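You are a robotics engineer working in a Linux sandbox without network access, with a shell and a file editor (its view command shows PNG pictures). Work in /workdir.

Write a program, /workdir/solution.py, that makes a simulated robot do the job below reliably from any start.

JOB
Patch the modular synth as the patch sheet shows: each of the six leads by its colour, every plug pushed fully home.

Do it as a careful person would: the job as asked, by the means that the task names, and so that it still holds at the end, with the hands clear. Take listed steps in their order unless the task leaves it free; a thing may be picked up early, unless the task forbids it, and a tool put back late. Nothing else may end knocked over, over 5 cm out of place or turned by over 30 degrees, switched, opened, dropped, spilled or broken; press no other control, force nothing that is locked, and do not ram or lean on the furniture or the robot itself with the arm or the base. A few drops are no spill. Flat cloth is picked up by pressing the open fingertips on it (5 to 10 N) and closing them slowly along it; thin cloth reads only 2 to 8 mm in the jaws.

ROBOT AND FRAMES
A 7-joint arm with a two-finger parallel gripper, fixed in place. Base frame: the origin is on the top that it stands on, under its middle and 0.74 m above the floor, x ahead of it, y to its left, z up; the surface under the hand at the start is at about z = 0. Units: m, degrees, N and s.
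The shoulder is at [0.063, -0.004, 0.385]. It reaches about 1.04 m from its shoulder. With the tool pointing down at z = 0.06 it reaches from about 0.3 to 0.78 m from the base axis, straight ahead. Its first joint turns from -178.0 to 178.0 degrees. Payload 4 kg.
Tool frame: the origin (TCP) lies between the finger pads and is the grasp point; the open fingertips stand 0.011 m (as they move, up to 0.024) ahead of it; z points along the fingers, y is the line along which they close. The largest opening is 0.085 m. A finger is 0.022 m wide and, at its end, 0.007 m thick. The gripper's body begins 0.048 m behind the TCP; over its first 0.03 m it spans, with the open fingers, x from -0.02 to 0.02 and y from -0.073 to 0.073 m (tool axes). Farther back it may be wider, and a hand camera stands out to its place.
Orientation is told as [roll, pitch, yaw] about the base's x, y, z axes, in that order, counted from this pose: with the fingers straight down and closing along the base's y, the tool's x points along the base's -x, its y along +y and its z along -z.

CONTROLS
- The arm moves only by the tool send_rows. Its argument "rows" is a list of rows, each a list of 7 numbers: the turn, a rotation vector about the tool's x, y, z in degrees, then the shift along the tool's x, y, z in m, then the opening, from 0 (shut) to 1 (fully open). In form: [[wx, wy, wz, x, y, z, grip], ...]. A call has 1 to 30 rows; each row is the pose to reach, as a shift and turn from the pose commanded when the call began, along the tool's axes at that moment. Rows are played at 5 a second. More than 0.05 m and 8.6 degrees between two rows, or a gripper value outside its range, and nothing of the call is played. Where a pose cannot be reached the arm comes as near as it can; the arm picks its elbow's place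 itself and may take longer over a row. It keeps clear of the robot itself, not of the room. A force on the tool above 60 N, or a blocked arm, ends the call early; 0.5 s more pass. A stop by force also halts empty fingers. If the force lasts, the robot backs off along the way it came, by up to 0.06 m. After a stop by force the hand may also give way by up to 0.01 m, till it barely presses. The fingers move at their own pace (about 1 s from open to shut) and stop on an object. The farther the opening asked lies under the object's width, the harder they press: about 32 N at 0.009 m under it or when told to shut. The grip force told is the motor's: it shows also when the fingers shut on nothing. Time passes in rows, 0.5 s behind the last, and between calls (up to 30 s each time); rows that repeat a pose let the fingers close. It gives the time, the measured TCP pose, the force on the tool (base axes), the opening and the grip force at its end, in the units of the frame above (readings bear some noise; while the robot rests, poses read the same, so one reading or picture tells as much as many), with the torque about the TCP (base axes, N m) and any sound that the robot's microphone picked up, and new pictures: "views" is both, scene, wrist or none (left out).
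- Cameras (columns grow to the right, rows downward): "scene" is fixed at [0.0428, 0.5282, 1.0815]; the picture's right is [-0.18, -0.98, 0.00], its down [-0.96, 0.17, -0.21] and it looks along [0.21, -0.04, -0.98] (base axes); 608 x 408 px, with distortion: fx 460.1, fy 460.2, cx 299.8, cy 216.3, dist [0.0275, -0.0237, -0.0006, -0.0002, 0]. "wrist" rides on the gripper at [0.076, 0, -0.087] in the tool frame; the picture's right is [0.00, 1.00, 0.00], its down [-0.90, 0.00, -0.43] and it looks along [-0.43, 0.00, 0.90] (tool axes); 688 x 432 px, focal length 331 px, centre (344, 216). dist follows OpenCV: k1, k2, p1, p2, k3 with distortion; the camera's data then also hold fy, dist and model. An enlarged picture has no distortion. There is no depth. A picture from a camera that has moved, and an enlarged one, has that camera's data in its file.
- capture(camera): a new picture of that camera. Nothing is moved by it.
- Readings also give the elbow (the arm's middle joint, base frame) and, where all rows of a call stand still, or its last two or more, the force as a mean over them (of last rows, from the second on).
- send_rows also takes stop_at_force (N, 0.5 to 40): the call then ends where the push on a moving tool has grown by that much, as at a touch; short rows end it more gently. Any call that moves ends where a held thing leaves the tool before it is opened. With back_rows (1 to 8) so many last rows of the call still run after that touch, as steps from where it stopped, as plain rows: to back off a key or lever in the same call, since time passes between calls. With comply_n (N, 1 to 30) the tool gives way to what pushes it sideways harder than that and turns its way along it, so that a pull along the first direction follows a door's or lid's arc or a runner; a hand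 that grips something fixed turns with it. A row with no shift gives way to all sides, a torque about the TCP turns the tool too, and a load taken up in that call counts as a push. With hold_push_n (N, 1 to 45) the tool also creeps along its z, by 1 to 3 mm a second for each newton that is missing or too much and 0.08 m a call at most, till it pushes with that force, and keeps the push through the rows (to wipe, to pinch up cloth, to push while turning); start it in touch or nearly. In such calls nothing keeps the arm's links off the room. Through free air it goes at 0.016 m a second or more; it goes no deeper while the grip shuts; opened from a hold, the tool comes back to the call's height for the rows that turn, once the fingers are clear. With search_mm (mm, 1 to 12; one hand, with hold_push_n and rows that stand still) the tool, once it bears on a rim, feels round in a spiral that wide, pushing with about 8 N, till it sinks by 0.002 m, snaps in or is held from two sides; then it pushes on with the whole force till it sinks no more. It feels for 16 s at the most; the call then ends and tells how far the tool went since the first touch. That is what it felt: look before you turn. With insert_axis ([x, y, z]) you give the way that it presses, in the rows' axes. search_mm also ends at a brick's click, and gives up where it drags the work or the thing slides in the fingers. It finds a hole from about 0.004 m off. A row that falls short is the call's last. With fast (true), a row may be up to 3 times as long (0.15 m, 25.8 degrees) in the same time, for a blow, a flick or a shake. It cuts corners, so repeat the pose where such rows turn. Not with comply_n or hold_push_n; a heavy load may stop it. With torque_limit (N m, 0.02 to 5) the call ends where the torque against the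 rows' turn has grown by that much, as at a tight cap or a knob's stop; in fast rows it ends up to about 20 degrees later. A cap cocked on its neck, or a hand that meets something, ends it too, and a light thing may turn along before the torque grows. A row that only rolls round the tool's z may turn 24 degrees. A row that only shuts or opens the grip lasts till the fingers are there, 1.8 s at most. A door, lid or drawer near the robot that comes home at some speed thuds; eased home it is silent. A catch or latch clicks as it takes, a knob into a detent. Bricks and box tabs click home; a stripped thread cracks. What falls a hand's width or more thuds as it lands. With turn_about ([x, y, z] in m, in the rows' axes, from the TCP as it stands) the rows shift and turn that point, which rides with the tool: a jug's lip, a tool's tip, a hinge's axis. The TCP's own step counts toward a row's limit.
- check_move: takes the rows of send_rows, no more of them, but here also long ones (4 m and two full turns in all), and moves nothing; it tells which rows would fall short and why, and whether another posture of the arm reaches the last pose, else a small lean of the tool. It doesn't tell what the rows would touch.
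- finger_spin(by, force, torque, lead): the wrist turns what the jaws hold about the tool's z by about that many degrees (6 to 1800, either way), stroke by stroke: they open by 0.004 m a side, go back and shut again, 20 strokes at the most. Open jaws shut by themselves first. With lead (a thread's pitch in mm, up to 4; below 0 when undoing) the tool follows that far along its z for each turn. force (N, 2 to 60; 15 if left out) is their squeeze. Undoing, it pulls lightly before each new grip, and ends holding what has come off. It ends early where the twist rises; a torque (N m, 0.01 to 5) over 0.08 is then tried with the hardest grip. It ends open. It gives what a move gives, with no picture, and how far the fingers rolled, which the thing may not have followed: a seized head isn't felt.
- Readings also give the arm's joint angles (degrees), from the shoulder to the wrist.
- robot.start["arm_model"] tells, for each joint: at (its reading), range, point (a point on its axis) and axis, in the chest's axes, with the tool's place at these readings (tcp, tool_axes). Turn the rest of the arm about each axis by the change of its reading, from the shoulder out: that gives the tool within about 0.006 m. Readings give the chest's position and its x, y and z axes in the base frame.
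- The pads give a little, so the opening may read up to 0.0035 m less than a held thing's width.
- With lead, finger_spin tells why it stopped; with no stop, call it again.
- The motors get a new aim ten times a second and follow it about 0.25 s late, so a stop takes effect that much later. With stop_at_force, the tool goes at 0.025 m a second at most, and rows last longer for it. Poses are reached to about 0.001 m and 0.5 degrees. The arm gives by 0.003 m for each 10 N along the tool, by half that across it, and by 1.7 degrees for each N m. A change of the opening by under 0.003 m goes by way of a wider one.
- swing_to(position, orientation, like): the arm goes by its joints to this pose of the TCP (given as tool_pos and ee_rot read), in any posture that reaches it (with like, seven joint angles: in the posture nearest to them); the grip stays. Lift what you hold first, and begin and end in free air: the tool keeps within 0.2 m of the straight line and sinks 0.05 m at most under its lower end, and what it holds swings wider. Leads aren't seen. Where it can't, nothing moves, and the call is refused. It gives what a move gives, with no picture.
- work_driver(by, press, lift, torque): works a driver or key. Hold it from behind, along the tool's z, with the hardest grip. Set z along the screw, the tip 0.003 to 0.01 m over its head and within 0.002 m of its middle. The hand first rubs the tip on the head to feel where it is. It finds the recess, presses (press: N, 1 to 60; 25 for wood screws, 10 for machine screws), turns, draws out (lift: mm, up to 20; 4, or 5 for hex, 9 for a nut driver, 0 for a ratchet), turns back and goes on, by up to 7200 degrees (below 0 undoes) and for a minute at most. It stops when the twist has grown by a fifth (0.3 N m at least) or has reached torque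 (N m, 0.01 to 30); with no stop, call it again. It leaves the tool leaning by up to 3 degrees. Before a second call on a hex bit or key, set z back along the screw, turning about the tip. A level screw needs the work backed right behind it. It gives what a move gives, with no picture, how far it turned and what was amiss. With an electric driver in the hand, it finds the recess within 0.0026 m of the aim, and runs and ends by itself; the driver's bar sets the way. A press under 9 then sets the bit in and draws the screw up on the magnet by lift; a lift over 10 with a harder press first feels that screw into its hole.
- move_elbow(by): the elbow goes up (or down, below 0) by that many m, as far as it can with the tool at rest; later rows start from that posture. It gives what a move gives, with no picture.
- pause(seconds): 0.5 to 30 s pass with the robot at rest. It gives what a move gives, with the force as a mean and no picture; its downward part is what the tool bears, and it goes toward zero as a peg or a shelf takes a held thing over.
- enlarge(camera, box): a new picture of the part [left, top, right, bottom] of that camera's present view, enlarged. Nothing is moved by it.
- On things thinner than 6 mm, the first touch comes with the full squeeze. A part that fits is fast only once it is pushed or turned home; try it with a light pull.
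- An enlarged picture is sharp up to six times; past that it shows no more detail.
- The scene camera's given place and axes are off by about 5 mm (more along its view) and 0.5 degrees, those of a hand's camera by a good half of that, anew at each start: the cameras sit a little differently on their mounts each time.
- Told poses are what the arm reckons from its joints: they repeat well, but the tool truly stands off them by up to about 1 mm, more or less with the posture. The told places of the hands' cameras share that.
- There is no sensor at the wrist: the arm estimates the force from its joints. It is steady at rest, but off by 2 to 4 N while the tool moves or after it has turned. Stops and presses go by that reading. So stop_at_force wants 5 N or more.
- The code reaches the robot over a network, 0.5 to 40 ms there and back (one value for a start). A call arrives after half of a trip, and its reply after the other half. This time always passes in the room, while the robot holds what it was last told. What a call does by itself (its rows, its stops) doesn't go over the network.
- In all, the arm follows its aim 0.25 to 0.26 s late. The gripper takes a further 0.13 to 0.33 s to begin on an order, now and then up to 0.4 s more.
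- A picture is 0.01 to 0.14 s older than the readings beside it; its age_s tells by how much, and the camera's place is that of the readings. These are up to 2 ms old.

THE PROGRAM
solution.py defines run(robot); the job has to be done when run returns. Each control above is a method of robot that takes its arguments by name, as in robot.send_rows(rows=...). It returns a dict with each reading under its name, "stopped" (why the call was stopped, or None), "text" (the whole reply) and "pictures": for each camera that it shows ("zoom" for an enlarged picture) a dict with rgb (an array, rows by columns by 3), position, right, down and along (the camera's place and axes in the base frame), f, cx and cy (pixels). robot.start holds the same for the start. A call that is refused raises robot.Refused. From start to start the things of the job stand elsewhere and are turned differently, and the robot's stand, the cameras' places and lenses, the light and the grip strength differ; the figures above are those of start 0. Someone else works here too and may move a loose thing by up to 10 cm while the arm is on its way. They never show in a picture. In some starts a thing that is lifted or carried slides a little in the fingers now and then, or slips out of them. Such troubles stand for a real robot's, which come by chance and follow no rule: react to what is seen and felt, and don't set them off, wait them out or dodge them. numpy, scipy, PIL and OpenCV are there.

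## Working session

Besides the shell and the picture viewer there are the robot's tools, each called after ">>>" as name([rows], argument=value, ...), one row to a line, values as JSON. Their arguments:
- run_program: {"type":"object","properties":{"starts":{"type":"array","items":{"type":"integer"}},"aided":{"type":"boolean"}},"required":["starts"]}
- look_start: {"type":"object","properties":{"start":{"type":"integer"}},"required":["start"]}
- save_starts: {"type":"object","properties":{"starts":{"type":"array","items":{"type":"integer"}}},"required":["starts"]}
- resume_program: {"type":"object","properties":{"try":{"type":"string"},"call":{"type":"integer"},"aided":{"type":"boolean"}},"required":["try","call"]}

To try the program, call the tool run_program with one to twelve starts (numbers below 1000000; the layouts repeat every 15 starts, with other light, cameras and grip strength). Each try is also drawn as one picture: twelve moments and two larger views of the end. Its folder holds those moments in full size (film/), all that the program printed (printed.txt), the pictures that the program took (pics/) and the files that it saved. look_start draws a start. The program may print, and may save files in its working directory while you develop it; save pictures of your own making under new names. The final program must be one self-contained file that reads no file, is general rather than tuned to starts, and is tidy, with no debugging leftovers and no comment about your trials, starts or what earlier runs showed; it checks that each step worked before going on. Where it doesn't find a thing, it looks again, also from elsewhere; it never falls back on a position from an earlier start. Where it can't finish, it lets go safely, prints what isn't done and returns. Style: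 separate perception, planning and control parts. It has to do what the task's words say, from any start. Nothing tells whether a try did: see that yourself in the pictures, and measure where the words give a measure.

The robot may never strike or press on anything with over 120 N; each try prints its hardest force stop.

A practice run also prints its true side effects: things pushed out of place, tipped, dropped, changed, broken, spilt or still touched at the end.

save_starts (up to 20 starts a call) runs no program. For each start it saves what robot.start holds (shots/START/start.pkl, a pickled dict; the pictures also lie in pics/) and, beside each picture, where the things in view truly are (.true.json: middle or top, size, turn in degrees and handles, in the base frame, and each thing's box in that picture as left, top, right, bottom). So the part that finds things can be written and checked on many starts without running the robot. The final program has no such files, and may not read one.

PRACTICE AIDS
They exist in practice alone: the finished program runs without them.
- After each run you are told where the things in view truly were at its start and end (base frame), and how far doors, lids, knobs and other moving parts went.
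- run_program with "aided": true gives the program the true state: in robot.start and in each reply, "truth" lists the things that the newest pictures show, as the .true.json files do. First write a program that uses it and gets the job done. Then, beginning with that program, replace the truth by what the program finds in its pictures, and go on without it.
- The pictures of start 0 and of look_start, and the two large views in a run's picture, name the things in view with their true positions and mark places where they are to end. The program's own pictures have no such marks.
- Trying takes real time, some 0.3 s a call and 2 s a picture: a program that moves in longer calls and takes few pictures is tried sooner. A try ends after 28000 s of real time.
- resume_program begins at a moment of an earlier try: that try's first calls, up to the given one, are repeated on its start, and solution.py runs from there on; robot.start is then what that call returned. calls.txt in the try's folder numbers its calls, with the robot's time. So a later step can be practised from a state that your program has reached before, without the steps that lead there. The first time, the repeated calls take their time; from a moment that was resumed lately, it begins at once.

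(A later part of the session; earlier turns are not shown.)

```bash
cd /workdir; cat src/a_head.py src/b_see.py
```

```text
"""Patches the modular synth as its patch sheet shows.

The plugs lie flat and the jacks face up, so each plug is gripped with the hand slanted along it,
turned upright and pushed home.  The file has four parts: perception, planning, control, and the job.
Lengths are in metres and angles in radians unless a name says otherwise.
"""
import copy
import itertools
from dataclasses import dataclass

import cv2
import numpy as np
from scipy.optimize import least_squares
from scipy.spatial.transform import Rotation

MM = 0.001
DEG = np.pi / 180
UP = np.array([0.0, 0.0, 1.0])

# Hue of each lead, in degrees.
HUES = {"yellow": 41.0, "green": 128.0, "red": 2.0, "blue": 212.0, "orange": 21.0, "purple": 268.0}

# A plug, along its axis from the front face of its body; the pin points the positive way.
PIN_LENGTH, BODY_LENGTH, SLEEVE_END = 14 * MM, 23 * MM, 32 * MM
BODY_RADIUS = 5.5 * MM
CABLE_LENGTH = 222 * MM

# The synth's frame: origin on the panel at the first output jack, u along the rows, v to the back.
JACK_PITCH, ROW_PITCH, COLUMNS = 28 * MM, 40 * MM, 10
OUTPUTS, INPUTS = 0, 1
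JACKS = [(row, column) for row in (OUTPUTS, INPUTS) for column in range(COLUMNS)]
JACKS_MIDDLE = np.array([(COLUMNS - 1) * JACK_PITCH, ROW_PITCH, 0.0]) / 2
HOLE_RADIUS, NUT_RADIUS = 2.3 * MM, 4.75 * MM
PANEL_U, PANEL_V, PANEL_HEIGHT = (-14 * MM, 266 * MM), (-26 * MM, 134 * MM), 56 * MM
BAND_V = (-19 * MM, 17.5 * MM)
KNOB_V, KNOB_RADIUS, KNOB_HEIGHT = 90 * MM, 9 * MM, 17 * MM
CHEEK_WIDTH, CHEEK_HEIGHT = 10 * MM, 4 * MM
TRAY_RIM, TRAY_HEIGHT = 20 * MM, 8 * MM

# The hand, in the tool frame.
TOOL_DOWN = np.diag([-1.0, 1.0, -1.0])
FULL_OPENING = 85 * MM
WIDE_OPENING, PICK_OPENING, RELEASE_OPENING = 30 * MM, 22 * MM, 17 * MM
JAW_AXIS = np.array([0.0, 1.0, 0.0])
PAD_CORNER = np.array([-11 * MM, 0.0, 24 * MM])
PAD_SPOT = np.array([-7 * MM, 0.0, 20 * MM])  # about where the pads press on a plug


def unit(v):
    v = np.asarray(v, float)
    return v / np.maximum(np.linalg.norm(v, axis=-1, keepdims=True), 1e-12)


def turn(rotvec):
    return Rotation.from_rotvec(rotvec).as_matrix()


def rotvec_of(matrix):
    return Rotation.from_matrix(matrix).as_rotvec()


def heading(azimuth, elevation=0.0):
    """Unit vector(s) with the given azimuth and elevation."""
    azimuth, elevation = np.broadcast_arrays(azimuth, elevation)
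    flat = np.cos(elevation)
    return np.stack([flat * np.cos(azimuth), flat * np.sin(azimuth), np.sin(elevation)], -1)


def azimuth_of(v):
    return np.arctan2(v[..., 1], v[..., 0])


def wrapped(angle):
    return (angle + np.pi) % (2 * np.pi) - np.pi


def distance(a, b):
    return np.linalg.norm(np.asarray(a) - b, axis=-1)


def segment_gap(points, a, b):
    """Distances from points to the segment from a to b."""
    along = np.clip(((points - a) * (b - a)).sum(-1) / np.maximum(((b - a) ** 2).sum(-1), 1e-12), 0, 1)
    return distance(points, a + along[..., None] * (b - a))


@dataclass
class Pose:
    """A frame: its origin p and its axes (the columns of R) in the base frame."""
    p: np.ndarray
    R: np.ndarray

    def to_base(self, points):
        return np.asarray(points) @ self.R.T + self.p

    def to_local(self, points):
        return (np.asarray(points) - self.p) @ self.R

    def shifted(self, by):
        return Pose(self.p + by, self.R)

    def turned(self, rotvec, pivot):
        return Pose(pivot + turn(rotvec) @ (self.p - pivot), turn(rotvec) @ self.R)

    def toward(self, other, share):
        return Pose(self.p + share * (other.p - self.p), self.R @ turn(share * rotvec_of(self.R.T @ other.R)))

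    def angle_to(self, other):
        return np.linalg.norm(rotvec_of(self.R.T @ other.R))


@dataclass
class Plug:
    """The middle of a plug's front face, the direction of its pin, and how well the pictures show it."""
    face: np.ndarray
    axis: np.ndarray
    score: float = 0.0

    def point(self, along):
        return self.face + np.multiply.outer(along, self.axis)

    @property
    def middle(self):
        return self.point(-BODY_LENGTH / 2)

    @property
    def tail(self):
        return self.point(-SLEEVE_END)

    def seen_from(self, frame):
        return Plug(frame.to_local(self.face), self.axis @ frame.R, self.score)

    def carried_by(self, frame):
        return Plug(frame.to_base(self.face), frame.R @ self.axis, self.score)


def jack_place(jack):
    """A jack (row, column) in the synth's frame."""
    return np.array([jack[1] * JACK_PITCH, jack[0] * ROW_PITCH, 0.0])


class Setback(Exception):
    """A step did not work out."""


# ----------------------------------------------------------------------------------------------------
# Perception
# ----------------------------------------------------------------------------------------------------


class View:
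    """A picture with its camera; `mount` (a turn and a shift) corrects the camera's told place."""

    def __init__(self, picture, mount=np.zeros(6)):
        self.rgb = np.asarray(picture["rgb"], np.float32) / 255
        axes = np.column_stack([picture["right"], picture["down"], picture["along"]])
        self.told = Pose(np.array(picture["position"], float), Rotation.from_matrix(axes).as_matrix())
        self.focal = np.array([picture["f"], picture.get("fy", picture["f"])])
        self.centre = np.array([picture["cx"], picture["cy"]]) - 0.5
        self.radial = np.asarray(picture.get("dist", np.zeros(2)), float)[:2]
        self.visible = np.ones(self.rgb.shape[:2], np.float32)
        self.remount(mount)

    def remount(self, mount):
        self.camera = Pose(self.told.to_base(mount[3:]), self.told.R @ turn(mount[:3]))

    def mask_fingers(self, tool, opening):
        """Marks the part of a wrist picture that the hand hides."""
        hidden = np.zeros(self.visible.shape, np.uint8)
        inner = opening / 2
        blocks = [((-12 * MM, 12 * MM), (side * inner, side * (inner + 15 * MM)), (-20 * MM, 25 * MM))
                  for side in (-1, 1)]
        blocks.append(((-0.1, 15 * MM), (-0.07, 0.07), (-0.05, -19 * MM)))
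        for block in blocks:
            corners = self.project(tool.to_base(list(itertools.product(*block))))
            cv2.fillConvexPoly(hidden, cv2.convexHull(corners.astype(np.int32)), 1)
        self.visible = 1 - cv2.dilate(hidden, np.ones((3, 3))).astype(np.float32)

    def project(self, points):
        local = self.camera.to_local(points)
        flat = local[..., :2] / np.maximum(local[..., 2:], 1e-3)
        if self.radial.any():
            r2 = np.minimum((flat ** 2).sum(-1, keepdims=True), 1.5)
            flat = flat * (1 + self.radial[0] * r2 + self.radial[1] * r2 ** 2)
        return flat * self.focal + self.centre

    def ray(self, pixel):
        flat = (np.asarray(pixel) - self.centre) / self.focal
        return unit(np.concatenate([flat, np.ones_like(flat[..., :1])], -1) @ self.camera.R.T)

    def sight_to_level(self, point, height):
        """Where the line of sight through a point reaches a height."""
        sight = point - self.camera.p
        return point + sight * (height - point[2]) / sight[2]

    def sample(self, image, points):
        """The values of `image` (as large as this view) at a 2-D array of points in space."""
        pixels = np.clip(self.project(points), -9, 9999).astype(np.float32)
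        return cv2.remap(image, pixels, None, cv2.INTER_LINEAR)


def plane_grid(frame, u_range, v_range, step):
    """Points on the xy plane of a frame; rows of the result run along its y."""
    u, v = np.meshgrid(np.arange(u_range[0], u_range[1] + step / 2, step),
                       np.arange(v_range[0], v_range[1] + step / 2, step))
    return frame.to_base(np.stack([u, v, np.zeros_like(u)], -1))


def peak_of(scores):
    """The column and row of an array's maximum, to a fraction of a cell, and the maximum."""
    row, column = np.unravel_index(np.argmax(scores), scores.shape)
    place = np.array([column, row], float)
    for k, line in enumerate((scores[row, max(column - 1, 0):column + 2], scores[max(row - 1, 0):row + 2, column])):
        if len(line) == 3:
            place[k] += 0.5 * (line[2] - line[0]) / max(2 * line[1] - line[0] - line[2], 1e-9)
    return place, scores[row, column]


def panel_brightness(u, v):
    """Roughly how bright the synth looks from above."""
    on_panel = (u > PANEL_U[0]) & (u < PANEL_U[1]) & (v > PANEL_V[0]) & (v < PANEL_V[1])
    from_column = np.abs((u + JACK_PITCH / 2) % JACK_PITCH - JACK_PITCH / 2)
    from_module = np.abs((u - PANEL_U[0]) % (2 * JACK_PITCH) - JACK_PITCH)
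    band = (v > BAND_V[0]) & (v < BAND_V[1]) & (from_module < JACK_PITCH - 1.5 * MM)
    dark = (band & (np.hypot(from_column, v) > NUT_RADIUS)) | (np.hypot(from_column, v - KNOB_V) < KNOB_RADIUS)
    holes = np.hypot(from_column, np.abs(v - ROW_PITCH / 2) - ROW_PITCH / 2) < HOLE_RADIUS + 1 * MM
    return np.where(on_panel & ~dark & ~holes, 1.0, 0.3).astype(np.float32)


def detail_of(image, fine, coarse):
    return cv2.GaussianBlur(image, (0, 0), fine) - cv2.GaussianBlur(image, (0, 0), coarse)


def correlation(image, model, mask):
    """Normalised correlation of a masked model at every place of an image."""
    model = (model - model[mask > 0].mean()) * mask
    total = cv2.filter2D(image, -1, mask)
    spread = cv2.filter2D(image * image, -1, mask) - total ** 2 / mask.sum() + mask.sum() * 0.02 ** 2
    return cv2.filter2D(image, -1, model) / np.sqrt(spread * (model ** 2).sum())


def spot_synth(view, near=None):
    """The synth's rough frame from one view, and the quality of the match (up to 1).

    It is sought all over the table, or more finely round the frame `near`.
    """
    middle = np.array([np.mean(PANEL_U), np.mean(PANEL_V), 0.0])
    if near is None:
        step, yaws = 2.5 * MM, np.arange(0, 360, 4) * DEG
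        points = plane_grid(Pose(PANEL_HEIGHT * UP, np.eye(3)), (-0.2, 0.9), (-0.85, 0.85), step)
    else:
        step, yaws = 1 * MM, azimuth_of(near.R[:, 0]) + np.arange(-4, 4.1, 0.5) * DEG
        points = plane_grid(Pose(near.to_base(middle), np.eye(3)), (-0.21, 0.21), (-0.21, 0.21), step)
    seen = cv2.erode(view.sample(view.visible, points), np.ones((7, 7)))
    top = detail_of(view.sample(view.rgb[..., 2].copy(), points), 1.4, 12 * MM / step)
    top = (top * seen)[::2, ::2]
    patch = plane_grid(Pose(np.zeros(3), np.eye(3)), (-0.18, 0.18), (-0.18, 0.18), step)
    reach = np.array([np.ptp(PANEL_U), np.ptp(PANEL_V)]) / 2 + 3 * MM
    allowed = view.sample(view.visible, points)[::2, ::2]
    if near is not None:
        allowed = distance(points[::2, ::2], near.to_base(middle)) < 0.9 * JACK_PITCH
    best = (None, -1.0)
    for yaw in yaws:
        axes = turn(yaw * UP)
        local = patch @ axes
        model = panel_brightness(local[..., 0] + middle[0], local[..., 1] + middle[1])
        mask = (np.abs(local[::2, ::2, :2]) < reach).all(-1).astype(np.float32)
        match = correlation(top, detail_of(model, 1.4, 12 * MM / step)[::2, ::2], mask) * allowed
        cell = np.unravel_index(np.argmax(match), match.shape)
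        if match[cell] > best[1]:
            best = (Pose(points[::2, ::2][cell] - axes @ middle, axes), float(match[cell]))
    return best


def find_jack(view, synth, jack, within):
    """Where on the panel's plane a jack shows, at most `within` from its place; None if it is not clear.

    Glare can turn a hole bright, so only the roundness of the edges of hole and nut counts.
    """
    step = 0.25 * MM
    half = within + NUT_RADIUS + 1 * MM
    frame = Pose(synth.to_base(jack_place(jack)), synth.R)
    points = plane_grid(frame, (-half, half), (-half, half), step)
    pixel = distance(frame.p, view.camera.p) / view.focal[0]
    grey = cv2.GaussianBlur(view.sample(view.rgb, points).mean(-1), (0, 0), max(1.0, 0.5 * pixel / step))
    slope = np.stack(np.gradient(grey)[::-1], -1) * view.sample(view.visible, points)[..., None]
    slope /= np.linalg.norm(slope, axis=-1, keepdims=True) + 0.004
    size = int(round((NUT_RADIUS + 1 * MM) / step))
    offset = np.stack(np.meshgrid(*[np.arange(-size, size + 1) * step] * 2), -1)
    roundness = 0
    for radius in (HOLE_RADIUS, NUT_RADIUS):
        ring = np.exp(-0.5 * ((np.linalg.norm(offset, axis=-1) - radius) / (0.3 * MM)) ** 2)
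        kernel = unit(offset) * (ring / ring.sum())[..., None]
        roundness += sum(cv2.filter2D(slope[..., k], -1, kernel[..., k]) for k in range(2)) ** 2 / 2
    place, quality = peak_of(np.sqrt(roundness[size:-size, size:-size]))
    shift = (place + size) * step - half
    if quality < 0.45 or np.abs(shift).max() > within - step:
        return None
    return frame.to_base([*shift, 0.0])


def find_jacks(view, synth, jacks, within):
    """The places of those jacks that show."""
    found = {jack: find_jack(view, synth, jack, within) for jack in jacks}
    return {jack: place for jack, place in found.items() if place is not None}


def fit_synth(views, rough, jacks):
    """Fits the synth's frame and the hand camera's mount to the given jacks in several views.

    Returns the frame and the mount; None if too few jacks show or they do not fit.
    """
    sightings, columns = [], []
    for view in views:
        near, _ = spot_synth(view, rough)
        found = find_jacks(view, near, jacks, 7 * MM)
        if len(found) >= 0.4 * len(jacks):
            sightings.append((view, np.array([jack_place(j) for j in found]), view.project(list(found.values()))))
            columns += [column for _, column in found]
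    if len(sightings) < 3 or np.ptp(columns) < np.ptp([column for _, column in jacks]):
        return None

    def frame_of(x):
        return Pose(x[:3], turn(x[3] * UP))

    def misses(x):
        parts = []
        for view, places, pixels in sightings:
            view.remount(x[4:])
            parts.append((view.project(frame_of(x).to_base(places)) - pixels).ravel())
        return np.concatenate(parts + [x[4:7] / (0.4 * DEG), x[7:] / (3 * MM)])

    fit = least_squares(misses, np.r_[rough.p, azimuth_of(rough.R[:, 0]), np.zeros(6)], loss="soft_l1", x_scale=MM)
    return (frame_of(fit.x), fit.x[4:]) if np.median(np.abs(fit.fun)) < 0.5 else None
```

```bash
cd /workdir; cat src/d_plug.py; cat dev/bench.py
```

```text
def outline_part(part, along, radius, angle=0.0, forward=0.0):
    """Mirrored pairs of points on a plug's outline, given in mm and degrees.

    The angle goes round the axis from the side to the front; `forward` is the share of the outward direction
    that lies along the axis.
    """
    part, along, radius, angle, forward = np.broadcast_arrays(part, np.atleast_1d(along), radius, angle, forward)
    return np.vstack([np.column_stack([part + (part == 0) * mirrored, along * MM, radius * MM,
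                                       np.abs(180 * mirrored - angle) * DEG if mirrored else angle * DEG, forward])
                      for mirrored in (0, 1)])


# Parts: 0 and 1 the body's sides, 2 its face, 3 its shoulders, 4 the sleeve, 5 the sleeve's end, 6 the pin.
COLOURED_OUTLINE = np.vstack([
    outline_part(0, [-2.5, -7, -11.5, -16, -20.5], 5.5), outline_part(2, -0.1, 5.4, [45, 62], 1.0),
    outline_part(3, -23.3, 4.6, -15, -0.7), outline_part(4, [-28, -31], [3.15, 2.8])])
WHOLE_OUTLINE = np.vstack([
    COLOURED_OUTLINE, outline_part(2, -0.1, 5.4, 30, 1.0), outline_part(5, [-31.8, -33.4], [2.7, 1.8]),
    outline_part(5, -32.2, 2.65, [-32, 70], -1.0), outline_part(6, [6, 11], 1.7), outline_part(6, 13.3, 1.2, 0, 0.5),
    outline_part(6, 14, 0.5, 80, 1.0)])
HELD_OUTLINE = np.vstack([
    outline_part(2, -0.3, 5.2, [25, 38, 50, 62, 72], 1.0), outline_part(3, [-22.9, -23.6], [5.0, 4.3], -12, -0.7),
    outline_part(3, -24.3, 3.6, [45, 75], -1.0), outline_part(4, [-27, -29, -31], [3.25, 3.05, 2.8]),
    outline_part(5, -32.2, 2.65, [20, 45, 75], -1.0), outline_part(6, [4, 7.5, 11], 1.7),
    outline_part(6, [12.9, 13.4, 13.75, 13.95], [1.55, 1.2, 0.75, 0.25], 0, [0.35, 0.65, 0.85, 1.0])])


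def outline_points(table, faces, axes, eye):
    """Where the outline points of plugs lie as seen from `eye`, and the directions across and along the outline."""
    _, along, radius, angle, forward = table.T
    sight = unit(faces - eye)
    side = unit(np.cross(axes, sight))
    front = np.cross(side, axes) * -np.sign((sight * axes).sum(-1, keepdims=True))
    on_plug = np.column_stack([along, radius * np.cos(angle), radius * np.sin(angle)])
    points = faces[:, None] + on_plug @ np.stack([axes, side, front], 1)
    sideways = np.sqrt(1 - forward ** 2) * np.sign(np.cos(angle))
    flat = np.stack([side, np.cross(sight, side)], 1)
    return points, np.column_stack([sideways, forward]) @ flat, np.column_stack([-forward, sideways]) @ flat


def varied(plug, amounts, shifts=np.eye(3) * 3 * MM, turns=np.eye(3) * 12 * DEG):
    """Faces and axes of a plug that is shifted and turned about its middle; each row of amounts weighs the ways."""
    axes = turn(amounts[:, len(shifts):] @ turns) @ plug.axis
    return plug.middle + amounts[:, :len(shifts)] @ shifts + axes * BODY_LENGTH / 2, axes


class PlugFinder:
    """Finds the plugs of one colour by laying a plug's outline over the edges in several views."""

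    WEIGHTS = np.array([0.27, 0.27, 0.2, 0.1, 0.16])
    HELD_WEIGHTS = np.array([0.0, 0.0, 0.7, 0.0, 0.3])

    def __init__(self, views, colour):
        self.views = views
        self.maps = [np.dstack([colour_map(view, colour), view.visible]) for view in views]
        self.shades = [np.dstack([cv2.GaussianBlur(np.sqrt(view.rgb), (0, 0), 0.8), view.visible]) for view in views]
        self.random = np.random.default_rng(0)

    def colour_drop(self, faces, axes, reach, part_weights=WEIGHTS):
        """For each plug pose, the colour's drop across its outline: a geometric mean over parts and views."""
        parts = (COLOURED_OUTLINE[:, :1] == np.arange(len(part_weights))).astype(np.float32)
        total, count = 0.0, 0.0
        for view, strength in zip(self.views, self.maps):
            points, outward, _ = outline_points(COLOURED_OUTLINE, faces, axes, view.camera.p)
            inside, outside = (view.sample(strength, points + way * reach * outward) for way in (-1, 1))
            seen = inside[..., 1] * outside[..., 1]
            drop = (np.clip(inside[..., 0] - outside[..., 0], -0.1, 0.4) * seen) @ parts / (seen @ parts + 1e-3)
            broadside = np.linalg.norm(np.cross(axes, unit(faces - view.camera.p)), axis=1, keepdims=True)
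            weights = part_weights * (seen @ parts) / parts.sum(0)
            total = total + (weights * np.log(np.maximum(drop, 0) * np.minimum(broadside / 0.7, 1) + 0.02)).sum(1)
            count = count + weights.sum(1)
        needed = 0.8 * min(len(self.views), 2)
        return np.exp((total + np.maximum(needed - count, 0) * np.log(0.02)) / np.maximum(count, needed)) - 0.02

    def edge_share(self, faces, axes, reach, table=WHOLE_OUTLINE, outermost=False):
        """For each plug pose, the share of its outline along which the pictures have an edge.

        With `outermost`, an edge counts less where another one follows just outside it.
        """
        total, count = 0.0, 0.0
        for view, shades in zip(self.views, self.shades):
            points, *directions = outline_points(table, faces, axes, view.camera.p)
            step = max(reach, distance(faces[0], view.camera.p) / view.focal[0])
            inner, outer, behind, ahead = (view.sample(shades, points + way * step * direction)
                                           for direction in directions for way in (-1, 1))
            across, along = distance(inner[..., :3], outer[..., :3]), distance(behind[..., :3], ahead[..., :3])
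            seen = inner[..., 3] * outer[..., 3]
            if outermost:
                along += 0.5 * distance(view.sample(shades, points + 3 * step * directions[0])[..., :3], outer[..., :3])
            total = total + (np.maximum(across - along, 0) / (across + along + 0.04) * seen).mean(1)
            count = count + seen.mean(1)
        return total / np.maximum(count, 0.8 * min(len(self.views), 2))

    def likeness(self, faces, axes, reach):
        colour = np.maximum(self.colour_drop(faces, axes, 1.2 * MM), 0)
        return self.edge_share(faces, axes, reach) * (colour / 0.4) ** 0.4

    def climb(self, rate, mean, spread, reaches):
        """Improves a vector of amounts by sampling; `rate` takes an array of such vectors and a reach."""
        spread = np.eye(len(mean)) * spread ** 2
        for reach in reaches:
            samples = self.random.multivariate_normal(mean, spread, 160)
            best = samples[np.argsort(-rate(samples, reach))[:20]]
            spread = 0.25 * spread + 0.75 * (best - mean).T @ (best - mean) / len(best)
            mean = best.mean(0)
        return mean

    def fit(self, guess, measure, spread, reaches):
        def rate(samples, reach):
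            return measure(*varied(guess, samples), reach)

        faces, axes = varied(guess, self.climb(rate, np.zeros(6), spread, reaches)[None])
        return Plug(faces[0], axes[0], float(measure(faces, axes, reaches[-1])[0]))

    def refine(self, guess):
        """The best fit to the colour near a guess."""
        return self.fit(guess, self.colour_drop, 0.8, np.linspace(2.2, 0.9, 9) * MM)

    def polish(self, plug):
        """Fits a refined plug to the very edges."""
        return self.fit(plug, self.likeness, 0.45, np.maximum(np.linspace(0.8, 0.0, 14), 0.25) * MM)

    def in_hand(self, held, tool):
        """The plug in the tool frame, after it has slid and turned between the pads from the pose `held`.

        One view hardly shows its distance, so poses whose axis still passes the same spot of the pads are preferred.
        """
        reach = (held.face - PAD_SPOT) @ held.axis
        pivot = held.point(-reach) * [1, 0, 1]
        sight = unit(pivot - tool.to_local(self.views[0].camera.p))
        units, spread = np.array([MM, MM, MM, DEG, DEG]), np.array([3, 1.5, 0.8, 8, 6])
        usual = np.array([reach, 0, 0, 0, np.arctan2(held.axis[0], held.axis[2])]) / units

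        def plugs(samples):
            ahead, aside, deeper, yaw, pitch = (samples * units).T
            axes = heading(pitch, yaw)[:, [1, 2, 0]]
            return pivot + ahead[:, None] * axes + np.outer(aside, JAW_AXIS) + np.outer(deeper, sight), axes

        def rate(samples, reach):
            faces, axes = plugs(samples)
            faces, axes = tool.to_base(faces), axes @ tool.R.T
            colour = np.maximum(self.colour_drop(faces, axes, 0.8 * MM, self.HELD_WEIGHTS), 0) + 0.01
            oddness = np.log1p(((samples - usual) / spread) ** 2).sum(1)
            return self.edge_share(faces, axes, reach, HELD_OUTLINE, True) * (colour / 0.4) ** 0.25 - 0.01 * oddness

        def sweep(middle, reach, keep=1, **ranges):
            """The best samples on a grid; each named amount varies by (span, step)."""
            ranges = [ranges.get(name, (0, 1)) for name in ("ahead", "aside", "deeper", "yaw", "pitch")]
            lines = [np.arange(-span, span + step / 2, step) for span, step in ranges]
            samples = middle + np.stack(np.meshgrid(*lines), -1).reshape(-1, len(lines))
            return samples[np.argsort(-rate(samples, reach))[:keep]]

        ends = []
        for sample in sweep(usual, 0.45 * MM, 3, ahead=(14, 0.7), aside=(2, 0.5), yaw=(18, 1.5)):
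            sample = sweep(np.r_[sample[:-1], 45], 0.3 * MM, ahead=(9, 0.3), pitch=(45, 1))
            sample = sweep(sample, 0.3 * MM, ahead=(0.6, 0.3), aside=(3, 0.2), yaw=(8, 0.5))
            sample = sweep(sample, 0.25 * MM, ahead=(4.5, 0.3), deeper=(6, 1.5), pitch=(20, 1))
            ends.append(self.climb(rate, sample[0], np.array([0.2, 0.2, 0.3, 0.5, 1]), [0.2 * MM] * 5))
        scores = rate(np.array(ends), 0.2 * MM)
        faces, axes = plugs(ends[np.argmax(scores)][None])
        return Plug(faces[0], axes[0], float(scores.max()))

    def lumps(self, centre, half, heights, is_free):
        """Free points where all views that see them show a lump of the colour as thick as a plug, the best first."""
        step, layers, grids = 2 * MM, [], []
        for z in heights:
            grids.append(plane_grid(Pose(np.r_[centre[:2], z], np.eye(3)), (-half, half), (-half, half), step))
            tops = np.array([view.sample(strength, grids[-1]) for view, strength in zip(self.views, self.maps)])
            thick = [cv2.morphologyEx(top[..., 0].copy(), cv2.MORPH_OPEN, np.ones((3, 3))) for top in tops]
            lumpy, seen = np.array([detail_of(top, 1.5, 4.0) for top in thick]), tops[..., 1] > 0.5
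            layers.append(np.where(seen, lumpy, 1.0).min(0) * (seen.sum(0) >= min(len(self.views), 2)))
        layers, grids = np.array(layers), np.array(grids)
        peaks = (layers > 0.02) & (layers == [cv2.dilate(layer, np.ones((5, 5))) for layer in layers])
        points = grids[peaks][np.argsort(-layers[peaks])]
        found = []
        for point in points[is_free(points)]:
            if len(found) < 30 and (not found or distance(found, point).min() > 7 * MM):
                found.append(point)
        return found

    def at_jack(self, mouth):
        """The upright plug that fits best in a jack, however far it stands out."""
        play = np.arange(-1.5, 1.6, 0.75) * MM
        faces = mouth + np.array(list(itertools.product(play, play, np.arange(-2 * MM, PIN_LENGTH, 0.5 * MM))))
        scores = self.likeness(faces, np.tile(-UP, (len(faces), 1)), 0.4 * MM)
        return Plug(faces[np.argmax(scores)], -UP, float(scores.max()))

    def search(self, centre, half, top, is_free, hints):
        """The plugs in a square round `centre`, the clearest first.

        `is_free` tells at which points a plug can be, and `hints` are poses that are worth a try.
        """
        guesses = []
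        for point in self.lumps(centre, half, np.arange(6 * MM, top, 4 * MM), is_free):
            for dips in ((-10, 15), (-30, 90)):
                axes = heading(self.random.uniform(0, 2 * np.pi, 400), -self.random.uniform(*dips, 400) * DEG)
                faces = point + self.random.uniform(4, 19, (400, 1)) * MM * axes
                faces += self.random.normal(0, 1.2 * MM, faces.shape)
                scores = self.colour_drop(faces, axes, 2.6 * MM)
                guesses.append(Plug(faces[np.argmax(scores)], axes[np.argmax(scores)], scores.max()))
        fits = [self.refine(guess) for guess in clearest(guesses)[:12] + hints]
        fits += [self.refine(Plug(fit.point(-BODY_LENGTH), -fit.axis)) for fit in clearest(fits)[:4]]
        fits = [self.polish(fit) for fit in clearest(fits)[:8]]
        plugs = []
        for fit in clearest(fits):
            if is_free(fit.point(np.array([-4, -12, -20]) * MM)).all() and all(
                    distance(fit.middle, plug.middle) > 15 * MM for plug in plugs):
                plugs.append(fit)
        return plugs


def clearest(plugs):
    return sorted(plugs, key=lambda plug: -plug.score)


"""bench.py NAME [variant.py] : offline plug search"""
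from lib import *
from multiprocessing import Pool
import re
cv2.setNumThreads(1)
WB=False
def true_plugs(v,colour):
    out=[]
    for t in v.d['truth'] or []:
        if t['name']==colour+' patch plug':
            az,dip=(t['yaw']+90)*DEG,(90-t.get('tilt',0))*DEG
            out.append([Plug(np.array(t['centre'])+0.009*a,a) for k in ((0,2) if abs(dip)<.1 else range(4)) for s in ((-1,) if abs(dip)<.1 or dip>.8 else (-1,1)) for a in [heading(az+k*np.pi/2,s*dip)]])
    return out
if len(sys.argv)>2: exec(open(sys.argv[2]).read())
KIN=Kinematics(pickle.load(open('../shots/0/start.pkl','rb')))
WH={r:np.median(W,0).astype(np.float32) for r,W,o in pickle.load(open('../tmp/cols.pkl','rb'))}
def groups(run):
    fs=sorted(glob.glob(f'{run}/v*.pkl'),key=lambda f:int(f.split('/v')[-1][:-4]))[:170]
    K=[pickle.load(open(f,'rb'))['stack'][-1] for f in fs]; G=[]; i=0
    while i<len(fs)-1:
        if K[i]==K[i+1] and K[i] in('look_at_plug','advance','find_leads'): G.append((run,K[i],fs[i:i+2])); i+=1
        i+=1
    return G
def views(g):
    run,kind,fs=g[:3]
    if '028_' in run:
        ref=lview(sorted(glob.glob(run.replace('028_','032_')+'/v*.pkl'))[12]); vs=[wview(f,ref.d['mount'],0.03) for f in fs]
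        for v in vs: v.S=ref.S; v.d=dict(ref.d,colour='orange',seated={(1,8)},truth=[dict(name='orange patch plug',centre=[0.308,0.289,0.061],yaw=165,tilt=90)])
        run=run.replace('028_','032_')
    else: vs=[lview(f) for f in fs]
    if WB:
        for v in vs: v.rgb=v.rgb/WH[run]; v.white=WH[run]
    return vs
def one(g):
    run,kind,fs,other=g; vs=views(g); v=vs[0]; S=v.S; out=[]
    room=Room(KIN); room.add_synth(S); room.floor=0; room.set_plugs([Plug(S.to_base(jack_place(j)),-UP) for j in v.d['seated']])
    for c in (['orange','yellow'] if kind=='find_leads' else [v.d['colour']]):
        T=[p for u in vs for p in true_plugs(u,c) if room.gap(p[0].point(-.009)[None])[0]>0]
        X=crossings(vs[0],np.array([[344,216.]]),vs[1],np.array([[344,216.]]),1)
        centre=X[0] if len(X) else S.p
        half,top,hints=0.13,0.11,[]
        if kind=='find_leads': centre,half,top=S.to_base([-.2,.17,-.042]),0.2,0.024
        T=sorted(T,key=lambda p:distance(p[0].face[:2],centre[:2]))
        if kind=='look_at_plug':
            if not T: continue
            half=0.04; centre=T[0][0].middle; hints=[Plug(p.face+[.002,-.001,.002],turn([0,0.05,0.12])@p.axis) for p in T[0]]; F=PlugFinder(vs,c); hints=sorted(hints,key=lambda h:-F.refine(h).score)[:1]
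        vis=[p for p in T if np.abs(p[0].middle-centre)[:2].max()<half-0.01 and all(u.sample(u.visible,p[0].point(np.array([[0,-.018]]))).min()>.9 for u in vs)]
        if other:
            c={'orange':'red','red':'orange','yellow':'orange','blue':'yellow','green':'orange','purple':'blue'}[c]; vis=[]; T=[p for u in vs for p in true_plugs(u,c)]
        P=PlugFinder(vs,c).search(centre,half,top,lambda p:room.gap(p)>0,hints)
        A=[p for pair in T for p in pair]; best=None; false=0; fp=None
        for p in P:
            t=min(A,key=lambda t:distance(t.face,p.face)+distance(t.tail,p.tail)) if A else None
            if t and distance(t.point(-.009),p.point(-.009))<9*MM and t.axis@p.axis>0.85:
                if best is None: best=(p.score,distance(t.point(-.009),p.point(-.009))/MM,np.degrees(np.arccos(min(1,t.axis@p.axis))))
            elif p.score>false: false=p.score; fp=(p.face,p.axis)
        if c!='purple': out.append(dict(f=fs[0][8:-4],g=g,kind=kind,c=c,vis=bool(vis),best=best,false=false,fp=fp,P=[(p.face,p.axis,p.score) for p in P]))
    return out
if __name__=='__main__':
    if not os.path.exists('../tmp/groups.pkl'):
        G=[]
        for r in WH:
            if '024_start305' in r: continue
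            g=groups(r); hard=any(k in r for k in('51144','51112','403','1043'))
            G+=[(*x,0) for x in (g if hard else g[len(G)%9::9])]+[(*x,1) for x in g[1+len(G)%7::(5 if hard else 40)]]
        d='../runs/028_start51112'
        G+=[(d,'advance',[f'{d}/pics/{n}_zoom.png' for n in ns],0) for ns in((109,113),(116,119))]
        pickle.dump(G,open('../tmp/groups.pkl','wb'))
    G=pickle.load(open('../tmp/groups.pkl','rb'))
    if os.environ.get('ONLY'): G=[g for g in G if re.search(os.environ['ONLY'],g[0])]
    R=[x for r in Pool(2).map(one,G,4) for x in r]; pickle.dump(R,open(f'../tmp/bench_{sys.argv[1]}.pkl','wb'))
    for kind in ('find_leads','advance','look_at_plug'):
        V=[r for r in R if r['kind']==kind and r['vis']]; B=np.array([r['best'] for r in V if r['best']]); Fs=np.array([r['false'] for r in R if r['kind']==kind])
        print(kind,len(V),'missed',len(V)-len(B),'score pct',np.percentile(B[:,0],[0,3,10,50]).round(2),'err',np.percentile(B[:,1],[50,90,100]).round(1),'ang',np.percentile(B[:,2],[50,90,100]).round(1),'false',np.percentile(Fs,[50,90,97,100]).round(2),'n>.22',(Fs>.22).sum())
    for r in R:
        if r['false']>.22 or (r['vis'] and (not r['best'] or r['best'][0]<max(.25,r['false']))): print(' ',r['f'],r['kind'][:4],r['c'],'other' if r['g'][3] else '','true',r['best'] and '%.2f %.1fmm %.0fdeg'%r['best'],'false %.2f'%r['false'])
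```

```bash
cd /workdir; cat src/r_ctl.py src/t_job.py
```

```text
# ----------------------------------------------------------------------------------------------------
# Control
# ----------------------------------------------------------------------------------------------------


class Arm:
    """Moves the robot in the base frame and takes its pictures."""

    ROW_TIME, MOST_ROWS, TURN_SPEED = 0.2, 30, 40 * DEG

    def __init__(self, robot):
        self.robot = robot
        self.reading = robot.start
        self.aim = self.pose
        self.opening = min(self.width, FULL_OPENING)
        self.heard = set()  # the sounds that came up in moves and were not struck off since
        self.mount = np.zeros(6)
        self.lens = View(robot.start["pictures"]["wrist"])
        self.camera = Pose(self.pose.to_local(self.lens.told.p), self.pose.R.T @ self.lens.told.R)

    @property
    def pose(self):
        axes = Rotation.from_euler("xyz", self.reading["ee_rot"], degrees=True).as_matrix() @ TOOL_DOWN
        return Pose(np.array(self.reading["tool_pos"], float), axes)

    @property
    def posture(self):
        return np.radians(self.reading["joint angles"])

    @property
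    def width(self):
        return self.reading["gripper_width"]

    def _listen(self):
        sounds = self.reading["text"].partition("heard:")[2].partition("\n")[0]
        self.heard |= {sound for sound in ("snap", "pop") if sound in sounds}

    def _send(self, poses, **options):
        rows = [[*np.degrees(rotvec_of(self.aim.R.T @ pose.R)), *self.aim.to_local(pose.p), self.opening / FULL_OPENING]
                for pose in poses]
        self.reading = self.robot.send_rows(rows=np.array(rows).tolist(), **options)
        self.aim = self.pose if self.reading["stopped"] else poses[-1]
        self._listen()
        return not self.reading["stopped"]

    def move(self, waypoints, speed=0.2, opening=None, blend=2, **options):
        """Goes through the poses in straight lines, easing in and out.  Tells whether it got there."""
        if opening is not None:
            self.opening = opening
        poses = path_rows([self.aim] + list(waypoints), speed * self.ROW_TIME, self.TURN_SPEED * self.ROW_TIME, blend)
        calls = -(-len(poses) // self.MOST_ROWS)
        size = -(-len(poses) // calls)
        for k in range(0, len(poses), size):
            if not self._send(poses[k:k + size], **options):
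                return False
        return True

    def set_opening(self, opening):
        self.opening = opening
        self._send([self.aim])

    def swing(self, pose, posture):
        angles = Rotation.from_matrix(pose.R @ TOOL_DOWN).as_euler("xyz", degrees=True)
        try:
            self.reading = self.robot.swing_to(position=pose.p.tolist(), orientation=angles.tolist(),
                                               like=np.degrees(posture).tolist())
        except self.robot.Refused:
            return False
        self.aim = self.pose if self.reading["stopped"] else pose
        self._listen()
        return not self.reading["stopped"]

    def overview(self):
        return View(self.robot.capture(camera="scene")["pictures"]["scene"])

    def settle(self, seconds=0.5):
        self.reading = self.robot.pause(seconds=seconds)

    def look(self):
        self.settle()
        return self._wrist_view(self.robot.capture(camera="wrist")["pictures"]["wrist"])

    def look_closely(self, point, half, mask=True):
        """An enlarged view that shows `half` to each side of a point; `mask` marks what the hand hides."""
        self.settle()
        sight = self.camera.to_local(self.pose.to_local(point))
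        size = np.array(self.lens.visible.shape[::-1])
        reach = min(half * self.lens.focal[0] / np.linalg.norm(sight), size.min() / 2)
        pixel = np.clip(self.lens.project(self.lens.told.to_base(sight)), reach, size - reach)
        box = np.r_[pixel - reach, pixel + reach].round().astype(int).tolist()
        return self._wrist_view(self.robot.enlarge(camera="wrist", box=box)["pictures"]["zoom"], mask)

    def press_down(self, force, search):
        """Feels for a hole under the held pin and pushes into it."""
        self._send([self.aim] * 10, hold_push_n=force, search_mm=search / MM, insert_axis=(-UP @ self.aim.R).tolist())
        self.aim = self.pose

    def _wrist_view(self, picture, mask=True):
        view = View(picture, self.mount)
        if mask:
            view.mask_fingers(self.pose, self.width)
        return view


# ----------------------------------------------------------------------------------------------------
# The job
# ----------------------------------------------------------------------------------------------------


class Patcher:
    """Does the job step by step, and keeps what is known about the scene."""

    MOST_STEPS, MOST_PROBES = 14, 8  # for each lead, and at each visit to a jack
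    PUSHES = (15, 22, 28)  # newtons
    CLEAR_SYNTH, CLEAR_PLUG, CLEAR_GRIP = 0.53, 0.22, 0.135  # the least scores that count as a sighting

    def __init__(self, robot):
        self.robot = robot
        self.arm = Arm(robot)
        self.kinematics = Kinematics(robot.start)
        self.room = Room(self.kinematics)
        self.synth = None
        self.patch = {}  # the two jacks of each colour
        self.resting = {}  # how the rear plug of each lead lay before it was first picked up
        self.sighted = {}  # loose plugs of each colour that were seen and not touched since
        self.expected = {}  # where a loose plug of each colour should be
        self.fumbled = []  # where picks of the present lead have failed
        self.layings = dict.fromkeys(HUES, 0)  # how often the plugs of each colour were laid down anew
        self.seated = set()  # the jacks that hold their plug
        self.level = 0.0  # how much higher than measured the pins have felt the panel

    # Getting about and looking

    def go_to(self, posture):
        route = plan_swing(self.room.with_loops(), self.arm.posture, posture, self.arm.opening)
        return bool(route) and all(self.arm.swing(self.kinematics.pose_at(q), q) for q in route)

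    def move(self, waypoints, **options):
        if not self.arm.move(waypoints, **options):
            raise Setback(f"a move was stopped ({self.arm.reading['stopped']})")

    def rise(self, back=0.0):
        """Draws the hand back along its fingers, and then up over the leads."""
        clear = backed_off(self.arm.aim, back)
        high = clear.shifted(max(Room.CRUISE_HEIGHT - clear.p[2], 0) * UP)
        self.arm.move([self.kinematics.uncramped(pose, pose.p) for pose in (clear, high)], speed=0.12)

    def views_of(self, target, lines, half=None, lengthwise=None):
        """Pictures of a point from about the given vectors, as far as the arm can take them."""
        arm, room, views = self.arm, self.room.with_loops(), []
        for line in lines:
            taken = [view.camera.p - target for view in views]
            posture = plan_view(room, arm.posture, arm.camera, target, line, arm.opening, taken, lengthwise)
            if posture is not None and self.go_to(posture):
                views.append(arm.look_closely(target, half) if half else arm.look())
        return views

    # The survey

    def survey(self):
        lift = max(Room.UNSURVEYED_HEIGHT + 0.05 - self.arm.aim.p[2], 0)
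        self.move([self.arm.aim.shifted(lift * UP)], opening=PICK_OPENING)
        rough = self.find_synth()
        self.room.add_synth(rough)
        sheet = self.find_sheet(rough)
        self.room.add_sheet(sheet)
        self.room.floor = Room.CLUTTER_HEIGHT
        self.measure_synth(rough)
        self.patch = sheet.patch
        self.find_leads()

    def find_synth(self):
        """The synth's rough frame, from the first pictures or else from looks all over the table."""
        views = [View(picture) for picture in self.robot.start["pictures"].values()]
        for azimuth in np.array([0, 45, -45, 90, -90, 0]) * DEG:
            for view in views:
                rough, score = spot_synth(view)
                if score > self.CLEAR_SYNTH:
                    return rough
            views = self.views_of(0.4 * heading(azimuth), [0.55 * UP]) + [self.arm.overview()]
        raise Setback("the synth was not found")

    def find_sheet(self, synth):
        """Reads the patch sheet; it is sought behind the synth, and then farther to the sides."""
        views = []
        for target in [(0.03, 0.31), (0.1, 0.25), (-0.05, 0.38), (0.35, 0.3), (-0.35, 0.3)]:
            lines = np.array([(-0.11, -0.22, 0.42), (0.11, -0.22, 0.42)]) @ synth.R.T
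            for view in self.views_of(synth.to_base([*target, 0.06]), lines, lengthwise=synth.R[:, 0]):
                for other in views:
                    sheet = read_sheet(other, view) if distance(other.camera.p, view.camera.p) > 0.1 else None
                    if sheet:
                        return sheet
                views.append(view)
        raise Setback("the patch sheet could not be read")

    def measure_synth(self, rough):
        """Finds the synth's exact frame, and the correction of the hand camera's mount."""
        rounds = [(0, 0, 1), (0, 0.7, 1), (-0.7, 0, 1)], [(0.5, 0.5, 1), (-0.5, 0.5, 1)], [(0.6, 0, 1), (0, -0.4, 1)]
        views = []
        for lines in rounds:
            views += self.views_of(rough.to_base(JACKS_MIDDLE), 0.25 * unit(lines) @ rough.R.T)
            rough, _ = max([(rough, self.CLEAR_SYNTH), *map(spot_synth, views[-3:])], key=lambda found: found[1])
            fit = fit_synth(views, rough, self.free_jacks())
            if fit:
                self.synth, self.arm.mount = fit
                self.room.add_synth(self.synth)
                return
        raise Setback("the synth's jacks could not be measured")

    def free_jacks(self):
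        return [jack for jack in JACKS if jack not in self.seated]

    def check_synth(self):
        """Measures the synth anew if its free jacks are no longer in their places."""
        middle, free = self.synth.to_base(JACKS_MIDDLE), self.free_jacks()
        for line in 0.25 * unit([(0, 0.4, 1), (-0.4, 0, 1)]) @ self.synth.R.T:
            for view in self.views_of(middle, [line]):
                if len(find_jacks(view, self.synth, free, 3 * MM)) > len(free) / 2:
                    return
        views = self.views_of(middle, 0.4 * unit([(0.3, 0.3, 1), (-0.3, 0.3, 1)]) @ self.synth.R.T)
        rough, _ = max(map(spot_synth, views + [self.arm.overview()]), key=lambda found: found[1])
        self.room.add_synth(rough)
        self.measure_synth(rough)

    def find_leads(self):
        """Notes the plugs that lie to the left of the synth."""
        centre = self.synth.to_base([-0.2, 0.17, TRAY_HEIGHT - PANEL_HEIGHT + BODY_RADIUS])
        views = self.views_of(centre, 0.3 * unit([(0.25, 0, 1), (-0.25, 0, 1)]) @ self.synth.R.T)
        for colour in HUES:
            self.sighted[colour] = self.plugs_in(views, colour, centre, 0.2, top=24 * MM)
            self.expected[colour] = centre

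    # Finding plugs

    def plug_in(self, jack):
        return Plug(self.synth.to_base(jack_place(jack)), -UP)

    def plugs_in(self, views, colour, centre, half, top=0.11, hints=()):
        """The loose plugs of a colour that show well in a square round `centre`, the clearest first."""
        if len(views) < 2:
            return []
        room = self.room.with_floor(0.0)
        plugs = PlugFinder(views, colour).search(centre, half, top, lambda points: room.gap(points) > 0, list(hints))
        return [plug for plug in plugs if plug.score > self.CLEAR_PLUG]

    def fumbles_at(self, plug):
        return sum(distance(place, plug.middle) < 15 * MM for place in self.fumbled)

    def sightings(self, colour, anchor):
        """Yields lists of a lead's loose plugs: as last seen, where they should be, and then ever farther away."""
        yield self.sighted.pop(colour, [])
        hints = [self.plug_in(jack) for jack in self.patch[colour]]
        for spot in search_spots(self.synth.to_local(self.expected[colour]), anchor):
            centre = self.synth.to_base(spot)
            views = self.views_of(centre, 0.25 * lines_of_sight(spot) @ self.synth.R.T, 0.13)
            plugs = self.plugs_in(views, colour, centre, 0.13, hints=hints)
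            yield plugs
            if anchor is not None and plugs and plugs[0].score > 1.5 * self.CLEAR_PLUG:
                return

    def look_at_plug(self, colour, plug, grasp):
        """The plug as it lies now, from close by."""
        views = []
        for lookout in grasp.lookouts:
            self.move([lookout], opening=grasp.opening)
            views.append(self.arm.look_closely(plug.middle, 50 * MM))
        plugs = self.plugs_in(views, colour, plug.middle, 40 * MM, hints=[plug])
        if not plugs:
            raise Setback(f"the {colour} plug is not where it was")
        return plugs[0]

    def holds_something(self):
        return self.arm.opening == 0 and self.arm.width > 2 * MM

    def holds_plug(self):
        return self.holds_something() and 9 * MM < self.arm.width < 12.5 * MM

    def look_at_grip(self, colour, held):
        """The plug in the tool frame as the jaws now hold it, and the view that shows it."""
        arm = self.arm
        if self.holds_plug():
            view = arm.look_closely(arm.pose.to_base(held.middle), 35 * MM, mask=False)
            held = PlugFinder([view], colour).in_hand(held, arm.pose)
            if held.score > self.CLEAR_GRIP and has_colour(view, held.carried_by(arm.pose), colour):
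                return held, view
        raise Setback(f"the jaws do not hold the {colour} plug well")

    def inspect(self, jacks):
        """Looks whether the plugs of neighbouring jacks are still home, and notes those that plainly are not."""
        centre = np.mean([self.plug_in(jack).middle for jack in jacks], axis=0)
        lines = 0.24 * unit([(0.45, 0.9, 1), (-0.2, 1, 1), (-0.8, 0.6, 1)]) @ self.synth.R.T
        views = self.views_of(centre, lines, 90 * MM)
        if len(views) < 2:
            raise Setback("the plugs could not be looked over")
        for colour, jack in [(colour, jack) for colour in HUES for jack in self.patch[colour] if jack in jacks]:
            mouth = self.plug_in(jack).face
            plug = PlugFinder(views, colour).at_jack(mouth)
            if plug.score > self.CLEAR_PLUG and plug.face[2] > mouth[2] + 3.5 * MM:
                self.seated.discard(jack)
                self.sighted[colour] = [plug]
            elif plug.score < 0.4 * self.CLEAR_PLUG:
                self.seated.discard(jack)
                self.expected[colour] = mouth

    # Handling a plug

    def pick(self, colour, plug, plan, delivery):
        """Grips the plug and lifts it a little.  Returns it in the tool frame."""
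        arm = self.arm
        self.expected[colour] = plug.middle
        self.fumbled.append(plug.middle)
        if not self.go_to(plan.posture):
            raise Setback(f"the arm found no way to the {colour} plug")
        plug = self.look_at_plug(colour, plug, plan.grasp)
        plan = plan_transfer(self.room, arm.posture, plug, delivery, swing=False)
        if plan is None:
            self.sighted[colour] = [plug]
            raise Setback(f"the {colour} plug needs another posture")
        grasp = plan.grasp
        self.move([grasp.over], speed=0.12, opening=grasp.opening)
        arm.move([grasp.under], speed=0.016, stop_at_force=7)
        # The flatter a plug lies, the more surely it rests on what the fingertips now touch.
        held = grasp.held.carried_by(arm.pose.toward(grasp.pose, min(2 * abs(plug.axis[2]), 1))).seen_from(arm.pose)
        arm.set_opening(0.0)
        if not self.holds_something():
            raise Setback(f"the jaws missed the {colour} plug")
        self.move([grasp.lifted], speed=0.08)
        return self.look_at_grip(colour, held)[0]

    def carry(self, colour, held, delivery):
        """Takes the held plug to just over its place.  Returns the hand's lean there; None if it cannot go there."""
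        arm = self.arm
        lean = plan_lean(self.room, arm.posture, held, delivery)
        if lean is not None:
            self.fumbled.clear()
            route = delivery.route(self.kinematics, held, arm.aim, lean)
            for leg, speed in (route[:Delivery.OUTWARD], 0.14), (route[Delivery.OUTWARD:], 0.08):
                arrived = arm.move(leg, speed=speed, blend=4)
                self.expected[colour] = self.synth.to_base(ground_under(self.synth.to_local(arm.pose.p)))
                arm.settle(1.5)
                if not arrived or not self.holds_plug():
                    mishap = "was held up" if self.holds_plug() else "slipped"
                    raise Setback(f"the {colour} plug {mishap} on its way")
        return lean

    def enter(self, colour, held, insertion, lean):
        """Sets the pin into the jack and presses it down.  Tells whether it went in.

        Where the pin lands beside the hole, the touch tells the panel's height, and with that the picture tells
        where the hole is.
        """
        arm, place = self.arm, insertion.place
        held, hovering = self.look_at_grip(colour, held)
        mouths, level = find_jacks(hovering, self.synth, self.free_jacks(), 6 * MM), self.level
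        if insertion.jack not in mouths and len(mouths) < 2:
            raise Setback(f"the jack for the {colour} plug does not show")

        def height():
            return arm.pose.to_base(held.point(PIN_LENGTH))[2] - place[2]

        for attempt in range(self.MOST_PROBES):
            if insertion.gaps(self.room, held, [lean])[0] < -2 * MM:
                break
            target = hovering.sight_to_level(mouths.get(insertion.jack, place), place[2] + level)
            target += 0.8 * MM * max(attempt - 1, 0) ** 0.5 * heading(137 * DEG * attempt)
            over = carrying(held, target + (PIN_LENGTH + 4.5 * MM) * UP, lean).shifted(arm.aim.p - arm.pose.p)
            self.move([over], speed=0.05)
            arm.move([over.shifted(-11 * MM * UP)], speed=0.008, stop_at_force=9)
            if self.holds_plug() and height() < level - 2 * MM:
                arm.press_down(self.PUSHES[0], 2 * MM)
                if "snap" in arm.heard or height() < -6 * MM:
                    self.level = (self.level + level) / 2
                    return True
            held, _ = self.look_at_grip(colour, held)
            level = np.clip(height(), -2 * MM, 2.5 * MM)
            self.move([arm.aim.shifted((level + 5 * MM - min(height(), level)) * UP)], speed=0.05)
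        return False

    def push_home(self, colour):
        """Lets go of the entered plug once it has snapped in; till then it is gripped higher up and pushed harder."""
        arm = self.arm
        arm.set_opening(RELEASE_OPENING)
        for force in self.PUSHES[1:]:
            if "snap" not in arm.heard:
                self.move([arm.aim.shifted(3 * MM * UP)])
                arm.set_opening(0.0)
                if self.holds_plug():
                    arm.press_down(force, 2 * MM)
                arm.set_opening(RELEASE_OPENING)
        if "snap" not in arm.heard:
            raise Setback(f"the {colour} plug did not go home")

    def let_go(self):
        """Sets down what the jaws hold, opens them and lifts the hand clear."""
        arm, room = self.arm, self.room.with_floor(TRAY_HEIGHT)

        def gap(opening):
            return room.hand_gap(arm.pose.p[None], arm.pose.R[None], opening)[0]

        if self.holds_something():
            arm.move([arm.aim.shifted(-max(gap(RELEASE_OPENING), 0) * UP)], speed=0.025, stop_at_force=8)
        if arm.opening == 0:
            roomy = gap(WIDE_OPENING) > min(gap(RELEASE_OPENING), 0) - 1 * MM
            arm.set_opening(np.clip(arm.width + 6 * MM, WIDE_OPENING if roomy else RELEASE_OPENING, FULL_OPENING))
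        self.rise(30 * MM)

    def move_plug(self, colour, plugs, jack, anchor, source=None):
        """Takes one of the plugs to the jack, or else lays it down where that can be done next.

        `anchor` is the jack that holds the lead's other plug, and `source` the one that holds this plug, if any.
        Tells whether a plug was within reach.
        """
        plugs = [plug for plug in plugs if self.fumbles_at(plug) < 2][:2 if anchor is None else 1]
        if not plugs:
            return False
        self.room.set_plugs(map(self.plug_in, self.seated - {source}))
        resting = self.resting.get(colour) or rear_end(self.synth, plugs[0])
        insertion, placement = Insertion(self.synth, resting, anchor, jack), Placement(self.synth, resting, anchor)
        reluctance = (6 if anchor is None else 3) + 2 * self.layings[colour]
        choice = choose_transfer(self.room, self.arm.posture, plugs, [(insertion, 0), (placement, reluctance)])
        if choice is None:
            return False
        plug, plan, delivery = choice
        held = self.pick(colour, plug, plan, delivery)
        self.resting[colour] = resting
        self.seated.discard(source)
        self.arm.heard.discard("snap")
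        lean = self.carry(colour, held, insertion) if delivery is insertion else None
        if lean is not None and self.enter(colour, held, insertion, lean):
            self.push_home(colour)
            self.seated.add(jack)
            self.expected[colour] = insertion.landing + 60 * MM * self.synth.R[:, 0]
            self.rise(55 * MM)
        else:
            self.layings[colour] += 1
            self.carry(colour, held, placement)
            self.let_go()
        return True

    # The leads

    def advance(self, colour):
        """Takes a lead one step on.  If its second plug is out of reach, the first is pulled out to lay it out anew."""
        first, second = jack_order(self.patch[colour])
        anchor = next((jack for jack in (first, second) if jack in self.seated), None)
        self.room.set_plugs(map(self.plug_in, self.seated))
        for plugs in self.sightings(colour, anchor):
            if self.move_plug(colour, plugs, second if anchor == first else first, anchor):
                return
        self.fumbled.clear()
        if anchor is not None:
            self.inspect([anchor])
            if anchor not in self.seated or self.move_plug(colour, [self.plug_in(anchor)], first, None, anchor):
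                return
        raise Setback(f"no {colour} plug was found within reach")

    def is_patched(self, colour):
        return colour in self.patch and self.seated.issuperset(self.patch[colour])

    def inspect_all(self):
        self.arm.heard.discard("pop")
        self.check_synth()
        for half in (0, 1):
            jacks = [jack for jack in self.seated if 2 * jack[1] // COLUMNS == half]
            if jacks:
                self.inspect(jacks)

    def patch_all(self):
        """Patches the leads from right to left.  The work is looked over at the end, and whenever a plug popped out."""
        self.survey()
        steps_left = dict.fromkeys(lead_order(self.patch), self.MOST_STEPS)
        while waiting := [colour for colour, steps in steps_left.items() if steps and not self.is_patched(colour)]:
            steps_left[waiting[0]] -= 1
            try:
                self.advance(waiting[0])
            except Setback as setback:
                print(f"Setback: {setback}.")
                self.let_go()
                self.check_synth()
            if "pop" in self.arm.heard or all(map(self.is_patched, HUES)):
                self.inspect_all()


def run(robot):
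    patcher = Patcher(robot)
    try:
        patcher.patch_all()
    except (Setback, robot.Refused) as trouble:
        print(f"Stopped: {trouble}.")
        patcher.let_go()
    missing = [colour for colour in HUES if not patcher.is_patched(colour)]
    print(f"Not patched: {', '.join(missing)}." if missing else "All six leads are patched.")
```

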